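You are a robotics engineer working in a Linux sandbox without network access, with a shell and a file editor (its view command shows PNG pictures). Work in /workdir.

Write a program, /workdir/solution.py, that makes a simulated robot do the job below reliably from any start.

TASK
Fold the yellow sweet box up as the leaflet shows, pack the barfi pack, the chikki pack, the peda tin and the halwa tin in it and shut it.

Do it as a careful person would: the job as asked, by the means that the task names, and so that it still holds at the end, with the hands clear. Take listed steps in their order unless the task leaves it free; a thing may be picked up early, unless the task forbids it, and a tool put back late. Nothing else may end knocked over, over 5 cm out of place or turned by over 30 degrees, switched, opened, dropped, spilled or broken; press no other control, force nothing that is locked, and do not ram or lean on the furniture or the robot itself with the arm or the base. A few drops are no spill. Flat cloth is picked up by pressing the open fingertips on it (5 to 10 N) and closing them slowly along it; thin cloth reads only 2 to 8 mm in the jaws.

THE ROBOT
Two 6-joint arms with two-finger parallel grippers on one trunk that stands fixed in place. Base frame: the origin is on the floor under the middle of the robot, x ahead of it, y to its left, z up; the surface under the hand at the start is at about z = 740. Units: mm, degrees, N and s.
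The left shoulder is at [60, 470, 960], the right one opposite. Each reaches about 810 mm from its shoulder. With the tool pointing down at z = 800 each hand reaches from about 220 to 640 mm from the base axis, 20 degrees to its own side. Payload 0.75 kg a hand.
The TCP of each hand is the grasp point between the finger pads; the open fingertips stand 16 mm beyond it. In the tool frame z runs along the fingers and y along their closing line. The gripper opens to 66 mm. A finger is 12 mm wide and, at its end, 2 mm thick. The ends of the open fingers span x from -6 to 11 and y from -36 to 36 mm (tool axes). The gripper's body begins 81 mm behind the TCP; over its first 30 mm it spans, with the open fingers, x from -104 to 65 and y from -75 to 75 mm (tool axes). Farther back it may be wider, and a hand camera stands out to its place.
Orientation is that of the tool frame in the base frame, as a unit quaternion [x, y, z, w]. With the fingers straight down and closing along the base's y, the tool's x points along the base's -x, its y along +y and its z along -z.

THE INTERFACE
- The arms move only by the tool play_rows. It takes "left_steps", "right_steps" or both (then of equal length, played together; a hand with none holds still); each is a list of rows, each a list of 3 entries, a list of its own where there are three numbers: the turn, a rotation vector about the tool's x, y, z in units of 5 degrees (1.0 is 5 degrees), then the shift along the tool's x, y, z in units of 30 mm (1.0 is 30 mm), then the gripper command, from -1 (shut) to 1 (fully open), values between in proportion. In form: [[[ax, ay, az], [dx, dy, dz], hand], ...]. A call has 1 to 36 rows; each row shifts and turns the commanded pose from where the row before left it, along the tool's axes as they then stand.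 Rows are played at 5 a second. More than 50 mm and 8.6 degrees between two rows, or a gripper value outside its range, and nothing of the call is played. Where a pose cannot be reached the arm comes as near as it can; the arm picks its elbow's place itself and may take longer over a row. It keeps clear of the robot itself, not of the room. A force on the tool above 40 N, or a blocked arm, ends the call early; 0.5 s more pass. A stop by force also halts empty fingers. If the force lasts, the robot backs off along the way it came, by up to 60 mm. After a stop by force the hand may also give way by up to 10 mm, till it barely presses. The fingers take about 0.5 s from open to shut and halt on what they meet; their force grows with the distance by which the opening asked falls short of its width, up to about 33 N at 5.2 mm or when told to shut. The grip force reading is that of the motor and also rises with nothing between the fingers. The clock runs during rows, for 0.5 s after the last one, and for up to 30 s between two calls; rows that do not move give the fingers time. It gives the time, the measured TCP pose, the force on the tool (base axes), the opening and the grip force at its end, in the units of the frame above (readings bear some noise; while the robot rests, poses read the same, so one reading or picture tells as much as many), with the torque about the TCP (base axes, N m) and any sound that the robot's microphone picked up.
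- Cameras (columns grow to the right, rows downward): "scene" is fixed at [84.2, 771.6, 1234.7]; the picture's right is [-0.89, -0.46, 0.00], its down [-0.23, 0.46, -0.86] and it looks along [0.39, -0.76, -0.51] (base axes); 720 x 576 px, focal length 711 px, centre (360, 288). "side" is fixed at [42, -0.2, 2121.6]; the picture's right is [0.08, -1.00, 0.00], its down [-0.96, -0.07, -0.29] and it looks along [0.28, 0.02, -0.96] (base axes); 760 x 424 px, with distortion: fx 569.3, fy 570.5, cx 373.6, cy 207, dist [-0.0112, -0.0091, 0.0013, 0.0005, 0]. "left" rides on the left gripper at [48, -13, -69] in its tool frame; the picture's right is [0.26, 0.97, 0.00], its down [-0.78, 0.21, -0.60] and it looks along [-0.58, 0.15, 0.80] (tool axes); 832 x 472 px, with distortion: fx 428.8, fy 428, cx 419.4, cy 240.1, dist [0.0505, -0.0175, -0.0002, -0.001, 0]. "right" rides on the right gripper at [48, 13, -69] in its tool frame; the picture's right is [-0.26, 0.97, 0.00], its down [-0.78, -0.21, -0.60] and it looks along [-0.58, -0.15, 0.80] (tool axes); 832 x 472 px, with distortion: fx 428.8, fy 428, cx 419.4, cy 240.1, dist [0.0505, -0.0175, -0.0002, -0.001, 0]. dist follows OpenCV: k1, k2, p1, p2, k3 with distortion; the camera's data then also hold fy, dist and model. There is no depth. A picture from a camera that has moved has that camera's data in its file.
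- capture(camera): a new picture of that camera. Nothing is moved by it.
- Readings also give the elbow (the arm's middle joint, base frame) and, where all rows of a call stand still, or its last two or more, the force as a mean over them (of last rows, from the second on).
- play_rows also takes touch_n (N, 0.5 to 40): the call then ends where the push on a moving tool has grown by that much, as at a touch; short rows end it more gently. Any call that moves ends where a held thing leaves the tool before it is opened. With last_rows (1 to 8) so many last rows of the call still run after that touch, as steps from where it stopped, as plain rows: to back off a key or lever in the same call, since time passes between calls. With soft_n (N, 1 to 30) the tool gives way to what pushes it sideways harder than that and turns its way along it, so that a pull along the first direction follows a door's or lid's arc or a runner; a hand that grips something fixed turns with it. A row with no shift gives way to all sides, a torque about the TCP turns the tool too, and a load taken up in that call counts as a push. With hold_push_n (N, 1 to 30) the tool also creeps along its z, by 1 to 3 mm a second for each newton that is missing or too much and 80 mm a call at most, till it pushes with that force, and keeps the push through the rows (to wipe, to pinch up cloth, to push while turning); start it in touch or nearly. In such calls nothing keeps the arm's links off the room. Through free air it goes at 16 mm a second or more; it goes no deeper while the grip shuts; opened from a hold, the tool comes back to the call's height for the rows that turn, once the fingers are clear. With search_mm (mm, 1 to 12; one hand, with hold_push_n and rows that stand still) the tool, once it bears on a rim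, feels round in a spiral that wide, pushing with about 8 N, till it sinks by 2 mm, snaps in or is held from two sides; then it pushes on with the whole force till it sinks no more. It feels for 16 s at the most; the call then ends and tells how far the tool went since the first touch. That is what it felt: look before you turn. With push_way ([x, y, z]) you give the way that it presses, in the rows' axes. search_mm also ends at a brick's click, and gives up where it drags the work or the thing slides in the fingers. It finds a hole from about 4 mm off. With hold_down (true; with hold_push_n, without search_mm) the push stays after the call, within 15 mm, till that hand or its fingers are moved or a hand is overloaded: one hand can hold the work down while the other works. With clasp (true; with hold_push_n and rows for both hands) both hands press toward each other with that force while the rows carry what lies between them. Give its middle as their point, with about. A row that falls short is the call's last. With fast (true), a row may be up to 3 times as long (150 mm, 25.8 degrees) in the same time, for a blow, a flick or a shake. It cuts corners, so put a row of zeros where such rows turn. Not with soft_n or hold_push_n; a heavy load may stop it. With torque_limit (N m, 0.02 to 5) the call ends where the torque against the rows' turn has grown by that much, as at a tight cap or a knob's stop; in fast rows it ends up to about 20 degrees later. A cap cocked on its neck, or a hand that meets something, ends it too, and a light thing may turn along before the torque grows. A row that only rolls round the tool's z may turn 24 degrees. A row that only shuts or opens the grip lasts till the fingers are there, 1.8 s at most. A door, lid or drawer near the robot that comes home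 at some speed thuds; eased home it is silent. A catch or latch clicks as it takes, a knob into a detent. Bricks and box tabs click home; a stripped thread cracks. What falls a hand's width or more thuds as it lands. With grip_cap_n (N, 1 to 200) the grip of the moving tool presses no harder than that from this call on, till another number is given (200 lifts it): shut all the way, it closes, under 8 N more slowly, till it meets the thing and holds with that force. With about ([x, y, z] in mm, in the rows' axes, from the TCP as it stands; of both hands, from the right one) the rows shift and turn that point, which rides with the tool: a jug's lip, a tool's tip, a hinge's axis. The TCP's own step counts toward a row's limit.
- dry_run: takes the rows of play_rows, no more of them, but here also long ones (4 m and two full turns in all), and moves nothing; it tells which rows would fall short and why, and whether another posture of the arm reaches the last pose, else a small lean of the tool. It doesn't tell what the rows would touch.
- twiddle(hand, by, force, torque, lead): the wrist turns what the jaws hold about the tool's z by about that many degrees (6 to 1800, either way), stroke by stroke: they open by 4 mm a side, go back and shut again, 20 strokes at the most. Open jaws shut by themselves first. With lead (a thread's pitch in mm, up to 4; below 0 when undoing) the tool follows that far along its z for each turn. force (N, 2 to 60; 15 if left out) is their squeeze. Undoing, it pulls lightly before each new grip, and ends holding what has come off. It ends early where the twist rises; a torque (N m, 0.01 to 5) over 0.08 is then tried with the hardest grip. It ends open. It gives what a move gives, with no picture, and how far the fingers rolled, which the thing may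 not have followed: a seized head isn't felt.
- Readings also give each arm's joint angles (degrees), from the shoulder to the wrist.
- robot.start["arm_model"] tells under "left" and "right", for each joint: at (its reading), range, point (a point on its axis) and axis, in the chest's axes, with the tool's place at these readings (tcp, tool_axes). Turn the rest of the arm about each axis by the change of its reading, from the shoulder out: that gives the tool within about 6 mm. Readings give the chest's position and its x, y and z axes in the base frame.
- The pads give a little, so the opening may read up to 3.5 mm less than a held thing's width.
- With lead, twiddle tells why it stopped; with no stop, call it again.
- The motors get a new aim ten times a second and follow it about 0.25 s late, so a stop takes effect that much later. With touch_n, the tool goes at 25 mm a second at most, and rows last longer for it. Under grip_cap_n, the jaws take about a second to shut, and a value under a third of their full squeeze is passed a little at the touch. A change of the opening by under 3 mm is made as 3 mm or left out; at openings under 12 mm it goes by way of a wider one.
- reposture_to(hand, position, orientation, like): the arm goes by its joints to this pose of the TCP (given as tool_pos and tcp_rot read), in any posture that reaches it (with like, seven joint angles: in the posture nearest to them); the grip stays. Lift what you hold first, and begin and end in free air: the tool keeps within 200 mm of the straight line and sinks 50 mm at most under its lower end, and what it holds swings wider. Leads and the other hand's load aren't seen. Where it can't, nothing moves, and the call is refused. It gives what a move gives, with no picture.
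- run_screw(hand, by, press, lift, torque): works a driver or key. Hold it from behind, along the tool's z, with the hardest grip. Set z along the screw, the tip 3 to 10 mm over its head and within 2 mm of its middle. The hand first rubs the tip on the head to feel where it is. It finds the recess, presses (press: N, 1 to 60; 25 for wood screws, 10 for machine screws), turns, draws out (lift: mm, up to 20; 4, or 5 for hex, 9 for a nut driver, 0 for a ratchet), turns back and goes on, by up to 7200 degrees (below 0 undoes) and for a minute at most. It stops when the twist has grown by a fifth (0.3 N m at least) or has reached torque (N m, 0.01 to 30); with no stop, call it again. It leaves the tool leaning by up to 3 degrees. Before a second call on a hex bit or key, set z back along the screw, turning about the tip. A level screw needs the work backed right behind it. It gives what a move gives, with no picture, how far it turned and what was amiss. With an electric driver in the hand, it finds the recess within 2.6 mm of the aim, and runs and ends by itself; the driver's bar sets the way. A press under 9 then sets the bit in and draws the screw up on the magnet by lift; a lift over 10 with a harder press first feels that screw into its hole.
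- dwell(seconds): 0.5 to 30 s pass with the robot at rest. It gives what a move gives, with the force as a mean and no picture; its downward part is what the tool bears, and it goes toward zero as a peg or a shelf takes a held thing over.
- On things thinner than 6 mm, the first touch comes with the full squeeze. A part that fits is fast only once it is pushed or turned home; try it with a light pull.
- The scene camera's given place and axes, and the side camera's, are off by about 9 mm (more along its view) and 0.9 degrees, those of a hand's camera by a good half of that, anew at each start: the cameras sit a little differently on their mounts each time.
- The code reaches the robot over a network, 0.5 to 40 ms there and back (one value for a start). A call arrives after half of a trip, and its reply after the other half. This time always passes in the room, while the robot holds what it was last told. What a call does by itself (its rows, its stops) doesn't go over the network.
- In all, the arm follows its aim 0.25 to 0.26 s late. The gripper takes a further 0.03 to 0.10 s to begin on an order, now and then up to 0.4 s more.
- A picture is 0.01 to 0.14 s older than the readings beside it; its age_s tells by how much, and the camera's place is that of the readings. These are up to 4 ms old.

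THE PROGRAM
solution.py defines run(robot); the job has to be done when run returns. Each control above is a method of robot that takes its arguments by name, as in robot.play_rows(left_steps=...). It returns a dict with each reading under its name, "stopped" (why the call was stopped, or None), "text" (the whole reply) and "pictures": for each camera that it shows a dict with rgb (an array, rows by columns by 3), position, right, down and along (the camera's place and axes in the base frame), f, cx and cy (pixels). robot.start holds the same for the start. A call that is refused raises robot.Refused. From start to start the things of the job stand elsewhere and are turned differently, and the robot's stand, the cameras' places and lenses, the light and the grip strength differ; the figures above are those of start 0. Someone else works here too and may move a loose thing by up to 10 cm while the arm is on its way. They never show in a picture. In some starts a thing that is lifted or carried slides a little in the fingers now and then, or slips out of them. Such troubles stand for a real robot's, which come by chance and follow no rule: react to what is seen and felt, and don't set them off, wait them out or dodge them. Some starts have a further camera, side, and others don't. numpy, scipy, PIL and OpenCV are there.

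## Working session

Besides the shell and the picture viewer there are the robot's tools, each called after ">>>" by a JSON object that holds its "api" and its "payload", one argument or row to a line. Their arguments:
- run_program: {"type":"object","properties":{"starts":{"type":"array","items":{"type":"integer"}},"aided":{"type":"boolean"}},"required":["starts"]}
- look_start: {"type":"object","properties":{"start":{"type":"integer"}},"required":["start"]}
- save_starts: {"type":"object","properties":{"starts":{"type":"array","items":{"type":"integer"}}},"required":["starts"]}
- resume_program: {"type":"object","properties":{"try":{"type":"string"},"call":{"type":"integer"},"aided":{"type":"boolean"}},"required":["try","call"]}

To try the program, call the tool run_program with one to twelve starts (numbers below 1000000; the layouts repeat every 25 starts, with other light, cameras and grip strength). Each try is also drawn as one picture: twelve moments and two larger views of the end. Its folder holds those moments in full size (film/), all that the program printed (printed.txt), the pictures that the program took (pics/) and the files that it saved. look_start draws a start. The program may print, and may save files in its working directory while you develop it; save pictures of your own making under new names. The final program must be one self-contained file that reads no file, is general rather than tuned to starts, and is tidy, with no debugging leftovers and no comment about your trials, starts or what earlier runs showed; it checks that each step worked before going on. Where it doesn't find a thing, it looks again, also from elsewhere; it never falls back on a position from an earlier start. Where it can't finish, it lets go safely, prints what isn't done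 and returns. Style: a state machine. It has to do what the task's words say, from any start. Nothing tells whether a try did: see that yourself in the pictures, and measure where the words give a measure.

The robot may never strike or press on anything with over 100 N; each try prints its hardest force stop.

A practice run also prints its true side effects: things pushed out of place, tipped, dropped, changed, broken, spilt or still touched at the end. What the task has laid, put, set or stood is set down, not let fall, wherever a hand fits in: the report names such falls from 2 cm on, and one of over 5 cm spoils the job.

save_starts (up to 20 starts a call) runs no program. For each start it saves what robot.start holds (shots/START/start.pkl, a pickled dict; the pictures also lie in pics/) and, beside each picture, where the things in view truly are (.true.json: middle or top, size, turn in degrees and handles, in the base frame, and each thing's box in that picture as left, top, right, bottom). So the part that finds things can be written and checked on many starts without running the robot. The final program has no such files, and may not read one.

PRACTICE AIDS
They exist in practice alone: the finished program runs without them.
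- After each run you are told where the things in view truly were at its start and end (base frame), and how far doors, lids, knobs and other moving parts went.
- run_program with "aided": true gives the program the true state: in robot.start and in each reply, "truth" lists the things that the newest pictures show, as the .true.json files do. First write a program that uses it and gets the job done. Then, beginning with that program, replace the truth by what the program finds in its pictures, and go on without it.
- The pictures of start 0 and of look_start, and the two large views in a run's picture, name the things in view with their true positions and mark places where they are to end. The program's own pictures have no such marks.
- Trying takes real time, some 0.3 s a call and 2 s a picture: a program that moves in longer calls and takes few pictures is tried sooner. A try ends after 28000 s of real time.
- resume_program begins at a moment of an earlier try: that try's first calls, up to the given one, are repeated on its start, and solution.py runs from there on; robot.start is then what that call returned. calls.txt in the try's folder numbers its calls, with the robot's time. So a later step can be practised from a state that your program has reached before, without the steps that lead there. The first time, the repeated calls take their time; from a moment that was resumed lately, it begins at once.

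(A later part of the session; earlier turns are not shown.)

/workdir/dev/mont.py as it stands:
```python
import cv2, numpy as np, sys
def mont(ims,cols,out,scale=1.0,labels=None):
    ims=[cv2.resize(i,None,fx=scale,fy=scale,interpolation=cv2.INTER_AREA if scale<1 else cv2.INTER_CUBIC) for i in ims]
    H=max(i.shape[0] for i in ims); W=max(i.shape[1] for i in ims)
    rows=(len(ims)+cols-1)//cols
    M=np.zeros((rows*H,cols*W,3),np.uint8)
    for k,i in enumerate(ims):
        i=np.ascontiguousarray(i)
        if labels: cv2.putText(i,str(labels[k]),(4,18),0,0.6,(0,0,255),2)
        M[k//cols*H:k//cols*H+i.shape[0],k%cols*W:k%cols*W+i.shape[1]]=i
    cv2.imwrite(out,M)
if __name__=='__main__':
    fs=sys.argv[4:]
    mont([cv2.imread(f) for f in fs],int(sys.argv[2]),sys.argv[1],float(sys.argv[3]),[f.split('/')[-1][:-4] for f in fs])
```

View /workdir/runs/060_start4/film.png

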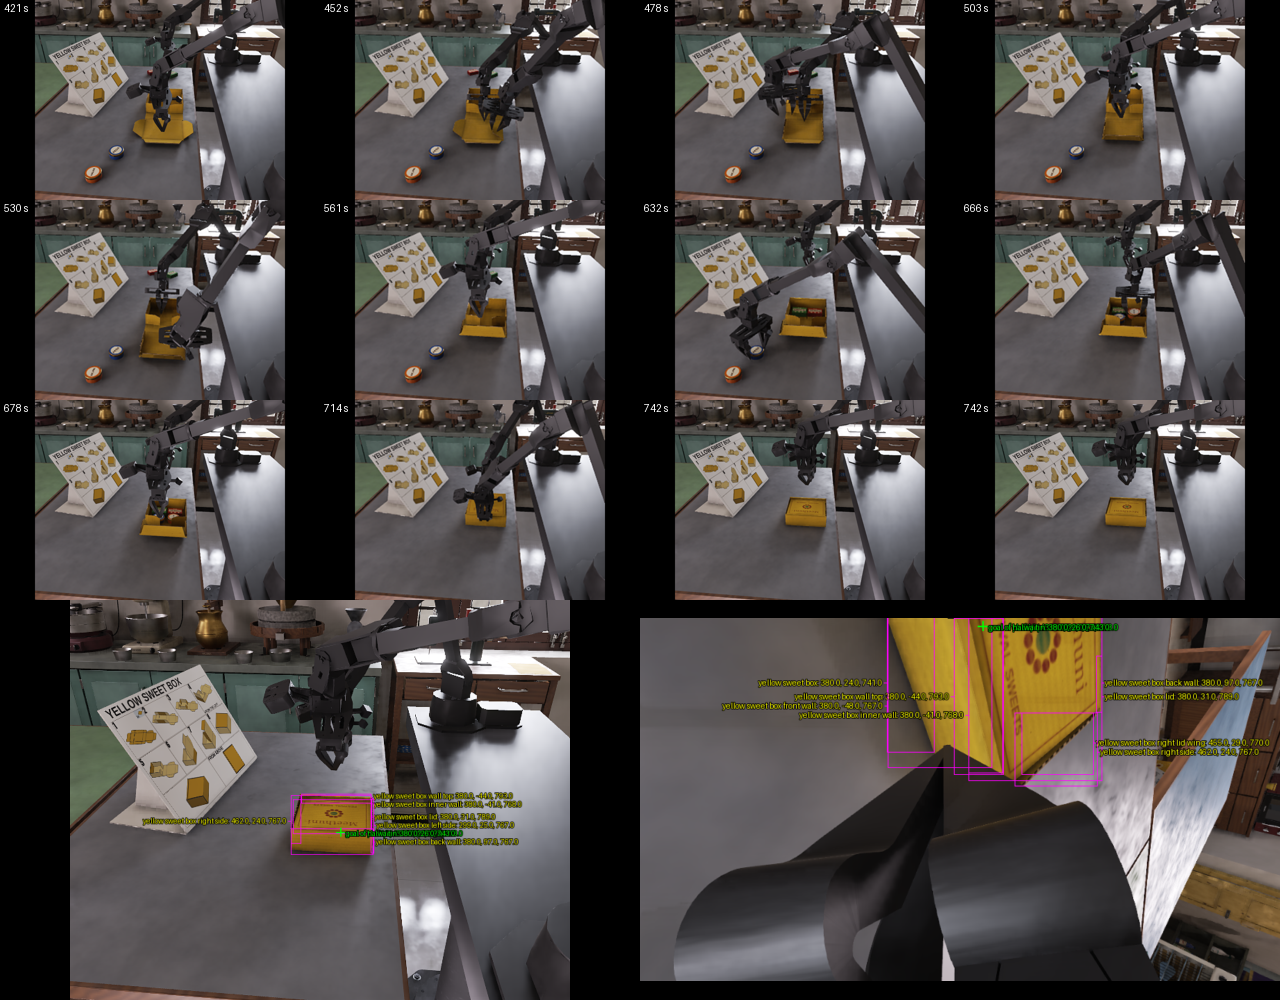

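```bash
cd /workdir; cat dev/cam0.py dev/fit0.py dev/jfit.py; cat dev/lay.py | head -30
```

```text
import numpy as np, cv2
def proj(p,X):
    R=np.array([p['right'],p['down'],p['along']],float); Y=(np.asarray(X,float)-p['position'])@R.T
    x=Y[...,0]/Y[...,2]; y=Y[...,1]/Y[...,2]
    if 'dist' in p:
        k1,k2,p1,p2,k3=p['dist']; r=x*x+y*y; d=1+k1*r+k2*r*r
        x,y=x*d+2*p1*x*y+p2*(r+2*x*x), y*d+p1*(r+2*y*y)+2*p2*x*y
    return np.stack([p['f']*x+p['cx'],p.get('fy',p['f'])*y+p['cy']],-1),Y[...,2]
def rect(p,o,ex,ey,xr,yr,s):
    xs=np.arange(xr[0],xr[1],1/s); ys=np.arange(yr[1],yr[0],-1/s)
    X=o+xs[None,:,None]*ex+ys[:,None,None]*ey
    uv,z=proj(p,X); uv[z<0]=-100
    return cv2.remap(p['rgb'],uv[...,0].astype('f4'),uv[...,1].astype('f4'),cv2.INTER_CUBIC)[...,::-1].copy()
def grid(im,xr,yr,s,d=20):
    for x in range(int(np.ceil(xr[0]/d))*d,int(xr[1]),d):
        u=int((x-xr[0])*s); cv2.line(im,(u,0),(u,im.shape[0]),(255,255,0),1); cv2.putText(im,str(x),(u+2,12),0,0.4,(0,0,255),1)
    for y in range(int(np.ceil(yr[0]/d))*d,int(yr[1]),d):
        v=int((yr[1]-y)*s); cv2.line(im,(0,v),(im.shape[1],v),(255,255,0),1); cv2.putText(im,str(y),(0,v-2),0,0.4,(0,0,255),1)
    return im
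import numpy as np, cv2
from scipy.spatial.transform import Rotation as Rot
from scipy.optimize import least_squares
from cam0 import *
HALF=[(0,-177),(27,-177),(28,-180),(59,-180),(60,-177),(75,-177),(77,-129.4),(77,-122.6),(81,-122.6),(81,-71.6),(83,-71.6),(83,-126.8),(120,-126.8),(130.5,-110),(130.5,-68.2),(132.6,-68.2),(132.6,68.2),(130.5,68.2),(130.5,108),(120,125.2),(84,125.2),(84,71.6),(81,71.6),(81,122.6),(77,122.6),(77,127),(88,131),(99,140),(110,156),(119,182),(119,232),(77,249),(77,255.6),(72,255.6),(66,297.8),(0,297.8)]
def outline(H=HALF):
    H=np.array(H,float); return np.vstack([H[1:-1],(H*[-1,1])[::-1][1:-1]])
SLOTS=[np.array([(26,-67),(26,-62.5),(61,-62.5),(61,-67)]),np.array([(-61,-67),(-61,-62.5),(-26,-62.5),(-26,-67)])]
def yellow(rgb):
    f=rgb.astype('f4'); r,g,b=f[...,0],f[...,1],f[...,2]
    return np.minimum(r,g*1.2)-b, f.max(-1)
def ymask(rgb):
    y,v=yellow(cv2.GaussianBlur(rgb,(0,0),1)); return (y>0.4*v)&(y>20)
def moved(p,x):
    R=np.array([p['right'],p['down'],p['along']],float); u,_,v=np.linalg.svd(R); R=u@v
    R=R@Rot.from_rotvec(np.radians(x[3:6])).as_matrix().T
    return dict(p,position=p['position']+x[:3],right=R[0],down=R[1],along=R[2])
def samples(polys,step=3):
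    P=[];N=[]
    for poly in polys:
        for a,b in zip(poly,np.roll(poly,-1,0)):
            L=np.linalg.norm(b-a); n=int(L/step)
            if L<4: continue
            for t in (np.arange(n)+.5)/n: P.append(a+(b-a)*t); N.append(np.array([b[1]-a[1],a[0]-b[0]])/L)
    return np.array(P),np.array(N)
def fingermask(p,h,w,o,R,grow):
    m=np.zeros(p['rgb'].shape[:2],'u1')
    for s in (1,-1):
        pts=[]
        for d,xa,xb,yi,yo in ((0,-6,6,0,1),(20,-12,12,2,11),(40,-19,17,3.5,21),(55,-25,26,5,26),(68,-29,30,6,28.5)):
            pts+=[(x,s*(w/2+y),16-d) for x in(xa,xb) for y in (yi,yo)]
        q=dict(p); q.pop('dist'); uv,z=proj(q,o+np.array(pts)@R.T)
        cv2.fillConvexPoly(m,cv2.convexHull(uv[z>3].astype('i4')),1)
    return cv2.dilate(m,cv2.getStructuringElement(cv2.MORPH_ELLIPSE,(2*grow+1,)*2))>0
def tobase(xy,c,yaw,z=743):
    R=np.array([[np.cos(yaw),-np.sin(yaw)],[np.sin(yaw),np.cos(yaw)]]); w=xy@R.T+c
    return np.concatenate([w,np.full(w.shape[:-1]+(1,),z)],-1)
def rays(p,uv):
    K=np.array([[p['f'],0,p['cx']],[0,p.get('fy',p['f']),p['cy']],[0,0,1]])
    xy=cv2.undistortPoints(uv.reshape(-1,1,2).astype('f8'),K,np.array(p.get('dist',[0]*5),float))[:,0]
    return np.c_[xy,np.ones(len(xy))]
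def fitflat(p,c,yaw,fm,x0=np.zeros(6),H=HALF):
    ym=ymask(p['rgb']); v=p['rgb'].max(-1)
    valid=~(fm&~ym&(v<95))
    S=2; M=np.zeros((900*S//2,700*S//2),'u1'); off=np.array([350,400]); cv2.fillPoly(M,[((outline(H)+off)).astype('i4')],1)
    sd=cv2.distanceTransform(1-M,cv2.DIST_L2,3)-cv2.distanceTransform(M,cv2.DIST_L2,3)
    g=np.stack(np.meshgrid(np.arange(6,832,12),np.arange(6,472,12)),-1).reshape(-1,2); g=g[valid[g[:,1],g[:,0]]]
    lab=cv2.morphologyEx(ym.astype('u1'),cv2.MORPH_CLOSE,np.ones((15,15)))[g[:,1],g[:,0]]*2.-1; D=rays(p,g)
    Rb=np.array([[np.cos(yaw),-np.sin(yaw)],[np.sin(yaw),np.cos(yaw)]])
    from scipy.ndimage import map_coordinates
    def res(x):
        q=moved(p,x); d=D@np.array([q['right'],q['down'],q['along']]); t=(743-q['position'][2])/np.minimum(d[:,2],-.05)
        w=((q['position']+d*t[:,None])[:,:2]-c)@Rb+off
        s=map_coordinates(sd,[w[:,1],w[:,0]],order=1,mode='nearest')
        return np.r_[np.maximum(s*lab,0)/t*100,x[:3]/10,x[3:]/3]
    x=least_squares(res,x0,loss='cauchy',f_scale=5,diff_step=None,x_scale=[5,5,5,1,1,1]).x
    x=least_squares(res,x,loss='cauchy',f_scale=1,x_scale=[5,5,5,1,1,1]).x
    P,N=samples([outline(H)]+SLOTS); Y,_=yellow(cv2.GaussianBlur(p['rgb'],(0,0),.7))
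    X=tobase(P,c,yaw); X2=tobase(P+N,c,yaw)
    T=tobase(P+N[:,::-1]*[1,-1],c,yaw)
    for rng in (14,8,5,3,3):
        q=moved(p,x); uv,z=proj(q,X); t=proj(q,T)[0]-uv; n=t[:,::-1]*[1,-1]; n/=np.linalg.norm(n,axis=1)[:,None]; n*=np.sign(((proj(q,X2)[0]-uv)*n).sum(1))[:,None]
        s=np.arange(-rng-1.5,rng+1.6,.5); pts=uv[:,None]+n[:,None]*s[None,:,None]
        prof=cv2.remap(Y,pts[...,0].astype('f4'),pts[...,1].astype('f4'),cv2.INTER_LINEAR,borderValue=np.nan)
        gr=prof[:,:-2]-prof[:,2:]; bad=np.isnan(gr).any(1)|(z<20); gr=np.nan_to_num(gr)
        k=gr[:,1:-1].argmax(1)+1; i=np.arange(len(k)); a,b,cc=gr[i,k-1],gr[i,k],gr[i,k+1]
        so=s[k+1]+.25*(a-cc)/np.minimum(a-2*b+cc,-1e-3); e=uv+n*so[:,None]
        ii=np.clip(uv,0,[831,471]).astype(int); ok=~bad&(b>12)&~fm[ii[:,1],ii[:,0]]&(abs(so)<rng)
        r=least_squares(lambda x:np.r_[((proj(moved(p,x),X[ok])[0]-e[ok])*n[ok]).sum(1),x[:3]/30,x[3:]/10],x,loss='cauchy',f_scale=rng/4,x_scale=[5,5,5,1,1,1]); x=r.x
    return x,r.fun[:-6],(P[ok],N[ok],e[ok],n[ok])
import sys; sys.path.insert(0,'/workdir/dev')
from fit0 import *; from truth import *; from mont import mont; import pickle
exec(open('/workdir/dev/base0.py').read()); exec(open('/workdir/dev/k0.py').read())
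np.set_printoptions(precision=2)
H=list(HALF); H[H.index((66,297.8))]=(60,297.8); H[H.index((119,182))]=(119.5,176)
def orth(M): u,_,v=np.linalg.svd(M); return u@v
def mount(h):
    s=SIDE[h]; return np.array([48.,13*s,-69.4]), orth(np.array([[-.256*s,.967,0],[-.776,-.206*s,-.596],[-.576,-.153*s,.803]])).T
def gtorque(h,q):
    p,R,O,A=fk(h,q)
    ms=[(0.8,(O[1]+O[2])/2,1),(0.7,(O[2]+O[3])/2,3),(1.0,O[3]+R@[-5,0,90],5)]
    return np.array([sum(m*9.81e-3*(np.cross(c-O[j],[0,0,-1])@A[j]) for m,c,k in ms if j<=k) for j in range(6)])
def measure(Y,q,X,X2,T,rng,fm):
    uv,z=proj(q,X); t=proj(q,T)[0]-uv; n=t[:,::-1]*[1,-1]; n/=np.linalg.norm(n,axis=1)[:,None]; n*=np.sign(((proj(q,X2)[0]-uv)*n).sum(1))[:,None]
    d=(X-q['position']); front=(d@q['along'])/np.linalg.norm(d,axis=1)>.6
    s=np.arange(-rng-1.5,rng+1.6,.5); pts=uv[:,None]+n[:,None]*s[None,:,None]
    prof=cv2.remap(Y,pts[...,0].astype('f4'),pts[...,1].astype('f4'),cv2.INTER_LINEAR,borderValue=np.nan)
    gr=prof[:,:-2]-prof[:,2:]; bad=np.isnan(gr).any(1)|(z<20)|~front; gr=np.nan_to_num(gr)
    k=gr[:,1:-1].argmax(1)+1; i=np.arange(len(k)); a,b,cc=gr[i,k-1],gr[i,k],gr[i,k+1]
    so=s[k+1]+.25*(a-cc)/np.minimum(a-2*b+cc,-1e-3); e=uv+n*so[:,None]
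    ii=np.clip(np.nan_to_num(uv),0,[831,471]).astype(int); ok=~bad&(b>9)&~fm[ii[:,1],ii[:,0]]&(abs(so)<rng)
    return ok,e,n
import json,glob,numpy as np,cv2
exec(open('/workdir/src/a_geom.py').read()+open('/workdir/src/b_arm.py').read()+open('/workdir/src/c_rig.py').read()+open('/workdir/src/d_box.py').read())
def truth(st):
    T={}
    for f in glob.glob(f'/workdir/shots/{st}/pics/*.true.json'):
        for t in json.load(open(f))['things']: T[t['name'].replace('yellow sweet box','').strip() or 'box']=t
    return T
def tframe(T):
    b=T['box']; yaw=b['yaw']; s=1 if abs(yaw)<90 else -1
    return Frame(b['centre'][0],b['centre'][1],yaw if s>0 else wrap(yaw+180),s)
ITEMS={'barfi pack':38,'chikki pack':37,'peda tin':25,'halwa tin':25}
if __name__=='__main__':
  for st in range(25):
    T=truth(st); f=tframe(T); out=[]
    for y in (-60,-30,0,30):
        g=Frame(385,y*f.lid_side,0,f.lid_side); d=1e9
        for n,r in ITEMS.items():
            if n not in T: continue
            p=g.local(np.array(T[n]['centre']))[:2]
            d=min(d,min(-cv2.pointPolygonTest(np.array(P[3],'f4'),(float(p[0]),float(p[1])),True) for P in PANELS.values())-r)
        out.append(int(d))
    print(st,f.origin[:2],f.yaw,f.lid_side,out,[tuple(int(v) for v in T[n]['centre'][:2]) if n in T else None for n in ITEMS])
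```

```bash
cd /workdir; cat dev/p2.py | head -60; ls runs/005_start4 runs/005_start4/pics | head -60; ls runs/060_start4/pics | head -30; cat runs/060_start4/pics/*right.json | head -40
```

```text
UP=np.array([0,0,1.])
class Hinge:
    def __init__(s,m,hand,point,out,L,along,f):
        s.m,s.h,s.p,s.out,s.L,s.along,s.f=m,hand,np.array(point,float),np.array(out,float),L,along,f
        s.dz=0
    def tool(s,lean):
        m=s.m; axis=m.f.axes@np.cross(UP,s.out)*m.f.lid_side
        return rot(axis*lean)@m.f.tool(*s.along,s.f)
    def dirs(s,a):
        c,n=np.cos(np.radians(a)),np.sin(np.radians(a)); return c*s.out+n*UP,-n*s.out+c*UP
    def tips(s):
        m=s.m; sp=m.actual(s.h); y=m.f.axes.T@sp.tool[:,1]; y*=np.sign(y@s.out); c=m.f.local(sp.tip)-s.p
        g=lambda v:np.array([v@s.out,v[2]])
        return g(c-y*sp.opening/2),g(c+y*sp.opening/2)
    def fingers(s,t):
        s.m.rep('%s f1 %s f2 %s g%.0f'%(t,*s.tips(),s.m.reply[s.h+'_gripper_force']),s.h)
    def lift(s,F=21,G=11,extra=0.4,top=45,gap=4,step=7,tries=3):
        m,hand=s.m,s.h; w0=66; a=w0-s.L-gap
        def S(phi,w,op,z=3,F=0):
            return Spot(m.f.place(s.p-a*s.out+z*UP+w/2*s.dirs(phi)[0]),s.tool(-phi),op,(0,0,-F))
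        res=[]; ax=abs(s.out[0])>0.5
        for f in ((90,270) if ax else (0,180)):
            for al in range(-25,26,5):
                s.along,s.f=((0,al) if ax else (al,0)),f; sps=[S(p,w0,w0) for p in (-7,15,30,top)]
                res.append((min([margin(m.arms[hand].joints_for(x.tip,x.tool)) for x in sps]+[sps[-1].points()[48:,2].min()-TABLE-5,20])-0.1*abs(al),s.along,f))
        _,s.along,s.f=max(res); print('lift',max(res))
        w=a+s.L; W=lambda phi:a*np.cos(np.radians(phi))+np.sqrt(s.L**2-(a*np.sin(np.radians(phi)))**2)
        tilt=2.6+extra; z1=3
        m.jgo(hand,S(-tilt,w0,w0,70))
        for k in range(tries):
            m.go(hand,S(-tilt,w0,w0,14),free=True); m.shot('scene')
            m.go(hand,S(-tilt,w0,w0,z1),S(-tilt,w0,w0,z1,F),step=5); z1=s.tips()[0][1]+0.5; s.dz=z1-3
            m.go(hand,S(-tilt,w0,w-18,z1,F),grip_cap_n=G); s.fingers('grip')
            arm=m.arms[hand]; st=[]; q=arm.aim
            for phi in np.r_[-tilt+1.5,-tilt+4.5,np.arange(-tilt+9.5,top+1,step)]:
                sp=S(phi,W(phi)+gap*max(0,1-(phi+tilt)/15),w-18,z1,F); q=arm.joints_for(sp.tip,sp.tool,q); st.append((q,sp.opening,sp.push))
            m.play({hand:st}); s.fingers('top'); held=m.reply[hand+'_gripper_force']>2.5 or 'MOCK' in globals()
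            m.go(hand,S(top,66,66,z1,5),S(top,66,66,z1+8).but(m.f.axes@s.out*6),S(top/2,66,66,z1+25).but(m.f.axes@s.out*6),S(0,66,66,z1+50),grip_cap_n=200); print('  ',m.state())
            m.frame()
            if held: break
    def A(s,a,r,lean,op=66,N=0,T=0,inner=False,down=0):
        m=s.m; u,n=s.dirs(a); tool=s.tool(lean)
        p=m.f.place(s.p+(1.5+s.dz)*UP+r*u+(1.5 if inner else -1.5)*n)+down*tool[:,2]
        y=tool[:,1]*np.sign(tool[:,1]@m.f.axes@s.out)
        return Spot(p+(1 if inner else -1)*op/2*y,tool,op,m.f.axes@(-N*u+T*n))
    def raise_(s,rest,to,N=6):
        m,h,A,L=s.m,s.h,s.A,s.L; d=L*np.sin(np.radians(rest))-1
        m.jgo(h,A(rest,L+9,8,down=d-60)); m.go(h,A(rest,L+9,8,down=d-6),free=True)
        m.go(h,A(rest,L+8,8,down=d).but(push=(0,0,-3)),step=8); s.fingers('down')
        m.go(h,A(rest,L,8,N=N,down=d),A(rest+10,L,8,N=N,T=2,down=d),A(40,L,8,N=N,T=4,down=d+2),A(55,L,8,N=N/2,T=4,down=d+4),A(70,L-14,5,50,T=5),A(to,L-14,0,40,T=5),step=8); s.fingers(str(to))
    def fold(s,rest,to,wait=8):
        m,h,A=s.m,s.h,s.A
        s.raise_(rest,80); r=s.L-14
        m.go(h,*[A(a,r,5 if a<130 else 15,40 if a<150 else 20,T=4) for a in list(range(100,to,20))+[to]],step=8); m.wait(wait); s.fingers('at %d'%to)
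        m.go(h,*[A(a,r+2,5,40) for a in range(to-25,95,-25)],A(80,r+4,5,66),A(62,r+8,5,66),A(62,r+8,5,66).but((0,0,45)),step=12); s.fingers('rest')
def ear(m,h,sx,sy,z=26):
    o=R if h==L else L
    H=lambda p,z=3:m.S((sx*60,-sy*45,z),p)
    m.up(o,75); m.frame(); m.jgo(h,m.S((sx*60,sy*130,100),(0,sy*15,90)))
    hp=m.pick(o,lambda p:[H(p),H(p,75)],[(0,-sy*ly,f) for ly in (22,28,34,40) for f in ((270,90) if sy<0 else (90,270))])
runs/005_start4:
calls.txt
film
film.png
log.pkl
pics
printed.txt
solution.py

runs/005_start4/pics:
000_left.json
000_left.png
000_right.json
000_right.png
000_scene.json
000_scene.png
000_side.json
000_side.png
005_left.json
005_left.png
008_left.json
008_left.png
010_left.json
010_left.png
014_left.json
014_left.png
017_left.json
017_left.png
020_left.json
020_left.png
022_left.json
022_left.png
025_left.json
025_left.png
028_left.json
028_left.png
032_left.json
032_left.png
035_left.json
035_left.png
037_left.json
037_left.png
040_left.json
040_left.png
042_left.json
042_left.png
045_left.json
045_left.png
047_left.json
047_left.png
049_left.json
049_left.png
052_left.json
052_left.png
055_left.json
055_left.png
057_left.json
057_left.png
061_left.json
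061_left.png
322_scene.json
322_scene.png
330_right.json
330_right.png
332_right.json
332_right.png
335_right.json
335_right.png
337_right.json
337_right.png
338_left.json
338_left.png
340_right.json
340_right.png
343_right.json
343_right.png
345_right.json
345_right.png
347_right.json
347_right.png
349_right.json
349_right.png
352_right.json
352_right.png
355_scene.json
355_scene.png
{"position": [331.2, -87.7, 866.1], "right": [0.33, 0.629, 0.704], "down": [0.7463, -0.6305, 0.2134], "along": [0.5781, 0.4548, -0.6774], "f": 428.8, "cx": 419.4, "cy": 240.1, "fy": 428.0, "dist": [0.0505, -0.0175, -0.0002, -0.001, 0], "model": "radial", "age_s": 0.035}{"position": [331.2, -87.7, 866.1], "right": [0.3301, 0.629, 0.7039], "down": [0.7462, -0.6305, 0.2135], "along": [0.5781, 0.4548, -0.6774], "f": 428.8, "cx": 419.4, "cy": 240.1, "fy": 428.0, "dist": [0.0505, -0.0175, -0.0002, -0.001, 0], "model": "radial", "age_s": 0.043}{"position": [332.2, -119.6, 943.6], "right": [0.3307, 0.6229, 0.7089], "down": [0.746, -0.6326, 0.2079], "along": [0.5779, 0.4601, -0.674], "f": 428.8, "cx": 419.4, "cy": 240.1, "fy": 428.0, "dist": [0.0505, -0.0175, -0.0002, -0.001, 0], "model": "radial", "age_s": 0.014}{"position": [332.7, -79.7, 899.4], "right": [0.3385, 0.6177, 0.7098], "down": [0.7434, -0.638, 0.2008], "along": [0.5769, 0.4597, -0.6752], "f": 428.8, "cx": 419.4, "cy": 240.1, "fy": 428.0, "dist": [0.0505, -0.0175, -0.0002, -0.001, 0], "model": "radial", "age_s": 0.028}{"position": [330.6, -83.7, 881.8], "right": [0.3271, 0.6153, 0.7172], "down": [0.7478, -0.6325, 0.2015], "along": [0.5777, 0.4705, -0.6671], "f": 428.8, "cx": 419.4, "cy": 240.1, "fy": 428.0, "dist": [0.0505, -0.0175, -0.0002, -0.001, 0], "model": "radial", "age_s": 0.013}{"position": [332.2, -86.9, 873.2], "right": [0.3274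, 0.6211, 0.7121], "down": [0.7459, -0.6325, 0.2088], "along": [0.58, 0.4628, -0.6703], "f": 428.8, "cx": 419.4, "cy": 240.1, "fy": 428.0, "dist": [0.0505, -0.0175, -0.0002, -0.001, 0], "model": "radial", "age_s": 0.041}{"position": [331.9, -166.6, 912.8], "right": [0.329, 0.6251, 0.7079], "down": [0.7455, -0.632, 0.2116], "along": [0.5796, 0.4581, -0.6738], "f": 428.8, "cx": 419.4, "cy": 240.1, "fy": 428.0, "dist": [0.0505, -0.0175, -0.0002, -0.001, 0], "model": "radial", "age_s": 0.042}{"position": [331.7, -166.7, 912.9], "right": [0.3289, 0.6253, 0.7077], "down": [0.7458, -0.6317, 0.2115], "along": [0.5794, 0.4582, -0.674], "f": 428.8, "cx": 419.4, "cy": 240.1, "fy": 428.0, "dist": [0.0505, -0.0175, -0.0002, -0.001, 0], "model": "radial", "age_s": 0.026}{"position": [331.7, -166.8, 913.0], "right": [0.3288, 0.6252, 0.7077], "down": [0.7458, -0.6317, 0.2115], "along": [0.5793, 0.4583, -0.674], "f": 428.8, "cx": 419.4, "cy": 240.1, "fy": 428.0, "dist": [0.0505, -0.0175, -0.0002, -0.001, 0], "model": "radial", "age_s": 0.013}{"position": [331.2, -167.1, 914.1], "right": [0.328, 0.625, 0.7084], "down": [0.7462, -0.6314, 0.2114], "along": [0.5794, 0.4592, -0.6734], "f": 428.8, "cx": 419.4, "cy": 240.1, "fy": 428.0, "dist": [0.0505, -0.0175, -0.0002, -0.001, 0], "model": "radial", "age_s": 0.021}
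```

```bash
cd /workdir; grep -n "def run" -A45 runs/005_start4/solution.py | cut -c1-220; grep -ln "gtorque" dev/*.py /tmp/*.py 2>/dev/null; python3 - <<'E'
import pickle
L=pickle.load(open('runs/005_start4/log.pkl','rb')); print(type(L),len(L)); print([ (type(x), x.keys() if hasattr(x,'keys') else len(x)) for x in L[:2]])
E
ls /tmp/*.py v | head -80
```

```text
33:def run(robot):
34-    r=robot.start
35-    rng=np.random.default_rng(1)
36-    b=[t for t in r['truth'] if t['name']=='yellow sweet box'][0]; c=np.array(b['centre']); B=Rz(b['yaw'])
37-    cq={h:ik(h,*pose(r,h)) for h in SIDE}; cmd={h:pose(r,h) for h in SIDE}
38-    log=[]
39-    def go(h,q,g):
40-        n=1
41-        while True:
42-            ps=[cmd[h]]+[fk(h,cq[h]+(q-cq[h])*(i+1)/n)[:2] for i in range(n)]
43-            rows=[rows_to(*a,*b,g) for a,b in zip(ps,ps[1:])]
44-            if all(len(x)==1 for x in rows): break
45-            n+=1
46-        rows=[x[0] for x in rows]+[[[0,0,0],[0,0,0],g]]*3
47-        while rows:
48-            r=robot.play_rows(**{h+'_steps':rows[:36]}); rows=rows[36:]
49-            if r['stopped']: print(r['stopped'])
50-        cmd[h]=ps[-1]; cq[h]=q
51-        return r
52-    def safe(h,q):
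53-        p,R,_,_=fk(h,q); X=p+HULL@R.T
54-        return X[:,2].min()>785 and X[:,0].max()<600 and X[:,0].min()>170
55-    home={h:ik(h,np.array([300,-430*SIDE[h],1000]),DOWN) for h in SIDE}
56-    for h in SIDE: go(h,home[h],1)
57-    for h in SIDE:
58-        k=0
59-        while k<22:
60-            tip=c+B@[rng.uniform(-100,100),rng.uniform(-150,250),rng.uniform(50,160)]
61-            az=rng.uniform(0,360); R=Rz(az)@Ry(-rng.uniform(0,55))@Rz(-az+rng.uniform(-180,180))@DOWN
62-            q=ik(h,tip-16*R[:,2],R)
63-            if q is None or q[2]<30 or abs(q[3])>100 or not 18<q[4]<115 or abs(q[5])>165 or q[1]>65: continue
64-            d=R@[-.58,0,.8]; o=tip+R@[48,0,-85]
65-            if d[2]>-.6: continue
66-            w=B.T@(o+d*(743-o[2])/d[2]-c)
67-            if abs(w[0])>90 or not -130<w[1]<250: continue
68-            if not all(safe(h,cq[h]+(q-cq[h])*t) for t in np.linspace(.05,1,20)): continue
69-            g=[1,-1,1,0][k%4]
70-            r=go(h,q,g); k+=1
71-            p=robot.capture(camera=h)['pictures'][h]; log.append((h,{k:v for k,v in r.items() if k not in('pictures','truth')},p,q))
72-        go(h,ik(h,np.array([320,-150*SIDE[h],950]),DOWN),1)
73-        go(h,home[h],1)
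74-    pickle.dump(log,open('log.pkl','wb'))
dev/jfit.py
<class 'list'> 44
[(<class 'tuple'>, 4), (<class 'tuple'>, 4)]
/tmp/f_dbg.py
/tmp/f_keep.py
/tmp/geo.py
/tmp/t.py
/tmp/t2.py

v:
a.png
b.png
m0.png
m1.png
m2.png
side.png
```

```bash
cd /workdir; python3 dev/mont.py v/a.png 3 0.5 runs/005_start4/pics/005_left.png runs/005_start4/pics/017_left.png runs/005_start4/pics/028_left.png runs/005_start2/pics/0{05,17,28}_left.png shots/{1,7,13}/pics/000_left.png shots/{1,7,13}/pics/000_right.png 2>&1 | tail -1; ls runs/005_start2/pics | head -20; ls shots/1/pics
```

```text
000_left.json
000_left.png
000_right.json
000_right.png
000_scene.json
000_scene.png
000_side.json
000_side.png
005_left.json
005_left.png
008_left.json
008_left.png
012_left.json
012_left.png
015_left.json
015_left.png
017_left.json
017_left.png
020_left.json
020_left.png
000_left.json
000_left.png
000_left.true.json
000_right.json
000_right.png
000_right.true.json
000_scene.json
000_scene.png
000_scene.true.json
000_side.json
000_side.png
000_side.true.json
```

```bash
cd /workdir; python3 dev/mont.py v/a.png 3 0.55 runs/005_start4/pics/005_left.png runs/005_start4/pics/017_left.png runs/005_start4/pics/028_left.png runs/005_start2/pics/0{05,17,20}_left.png shots/{1,7,13}/pics/000_left.png shots/{1,7,13}/pics/000_right.png; python3 dev/mont.py v/b.png 5 0.42 shots/{0,1,2,3,5,6,7,8,9,10,11,12,13,14,15,16,17,18,19,20,21,22,23,24,4}/pics/000_scene.png
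```

```text
(no output)
```

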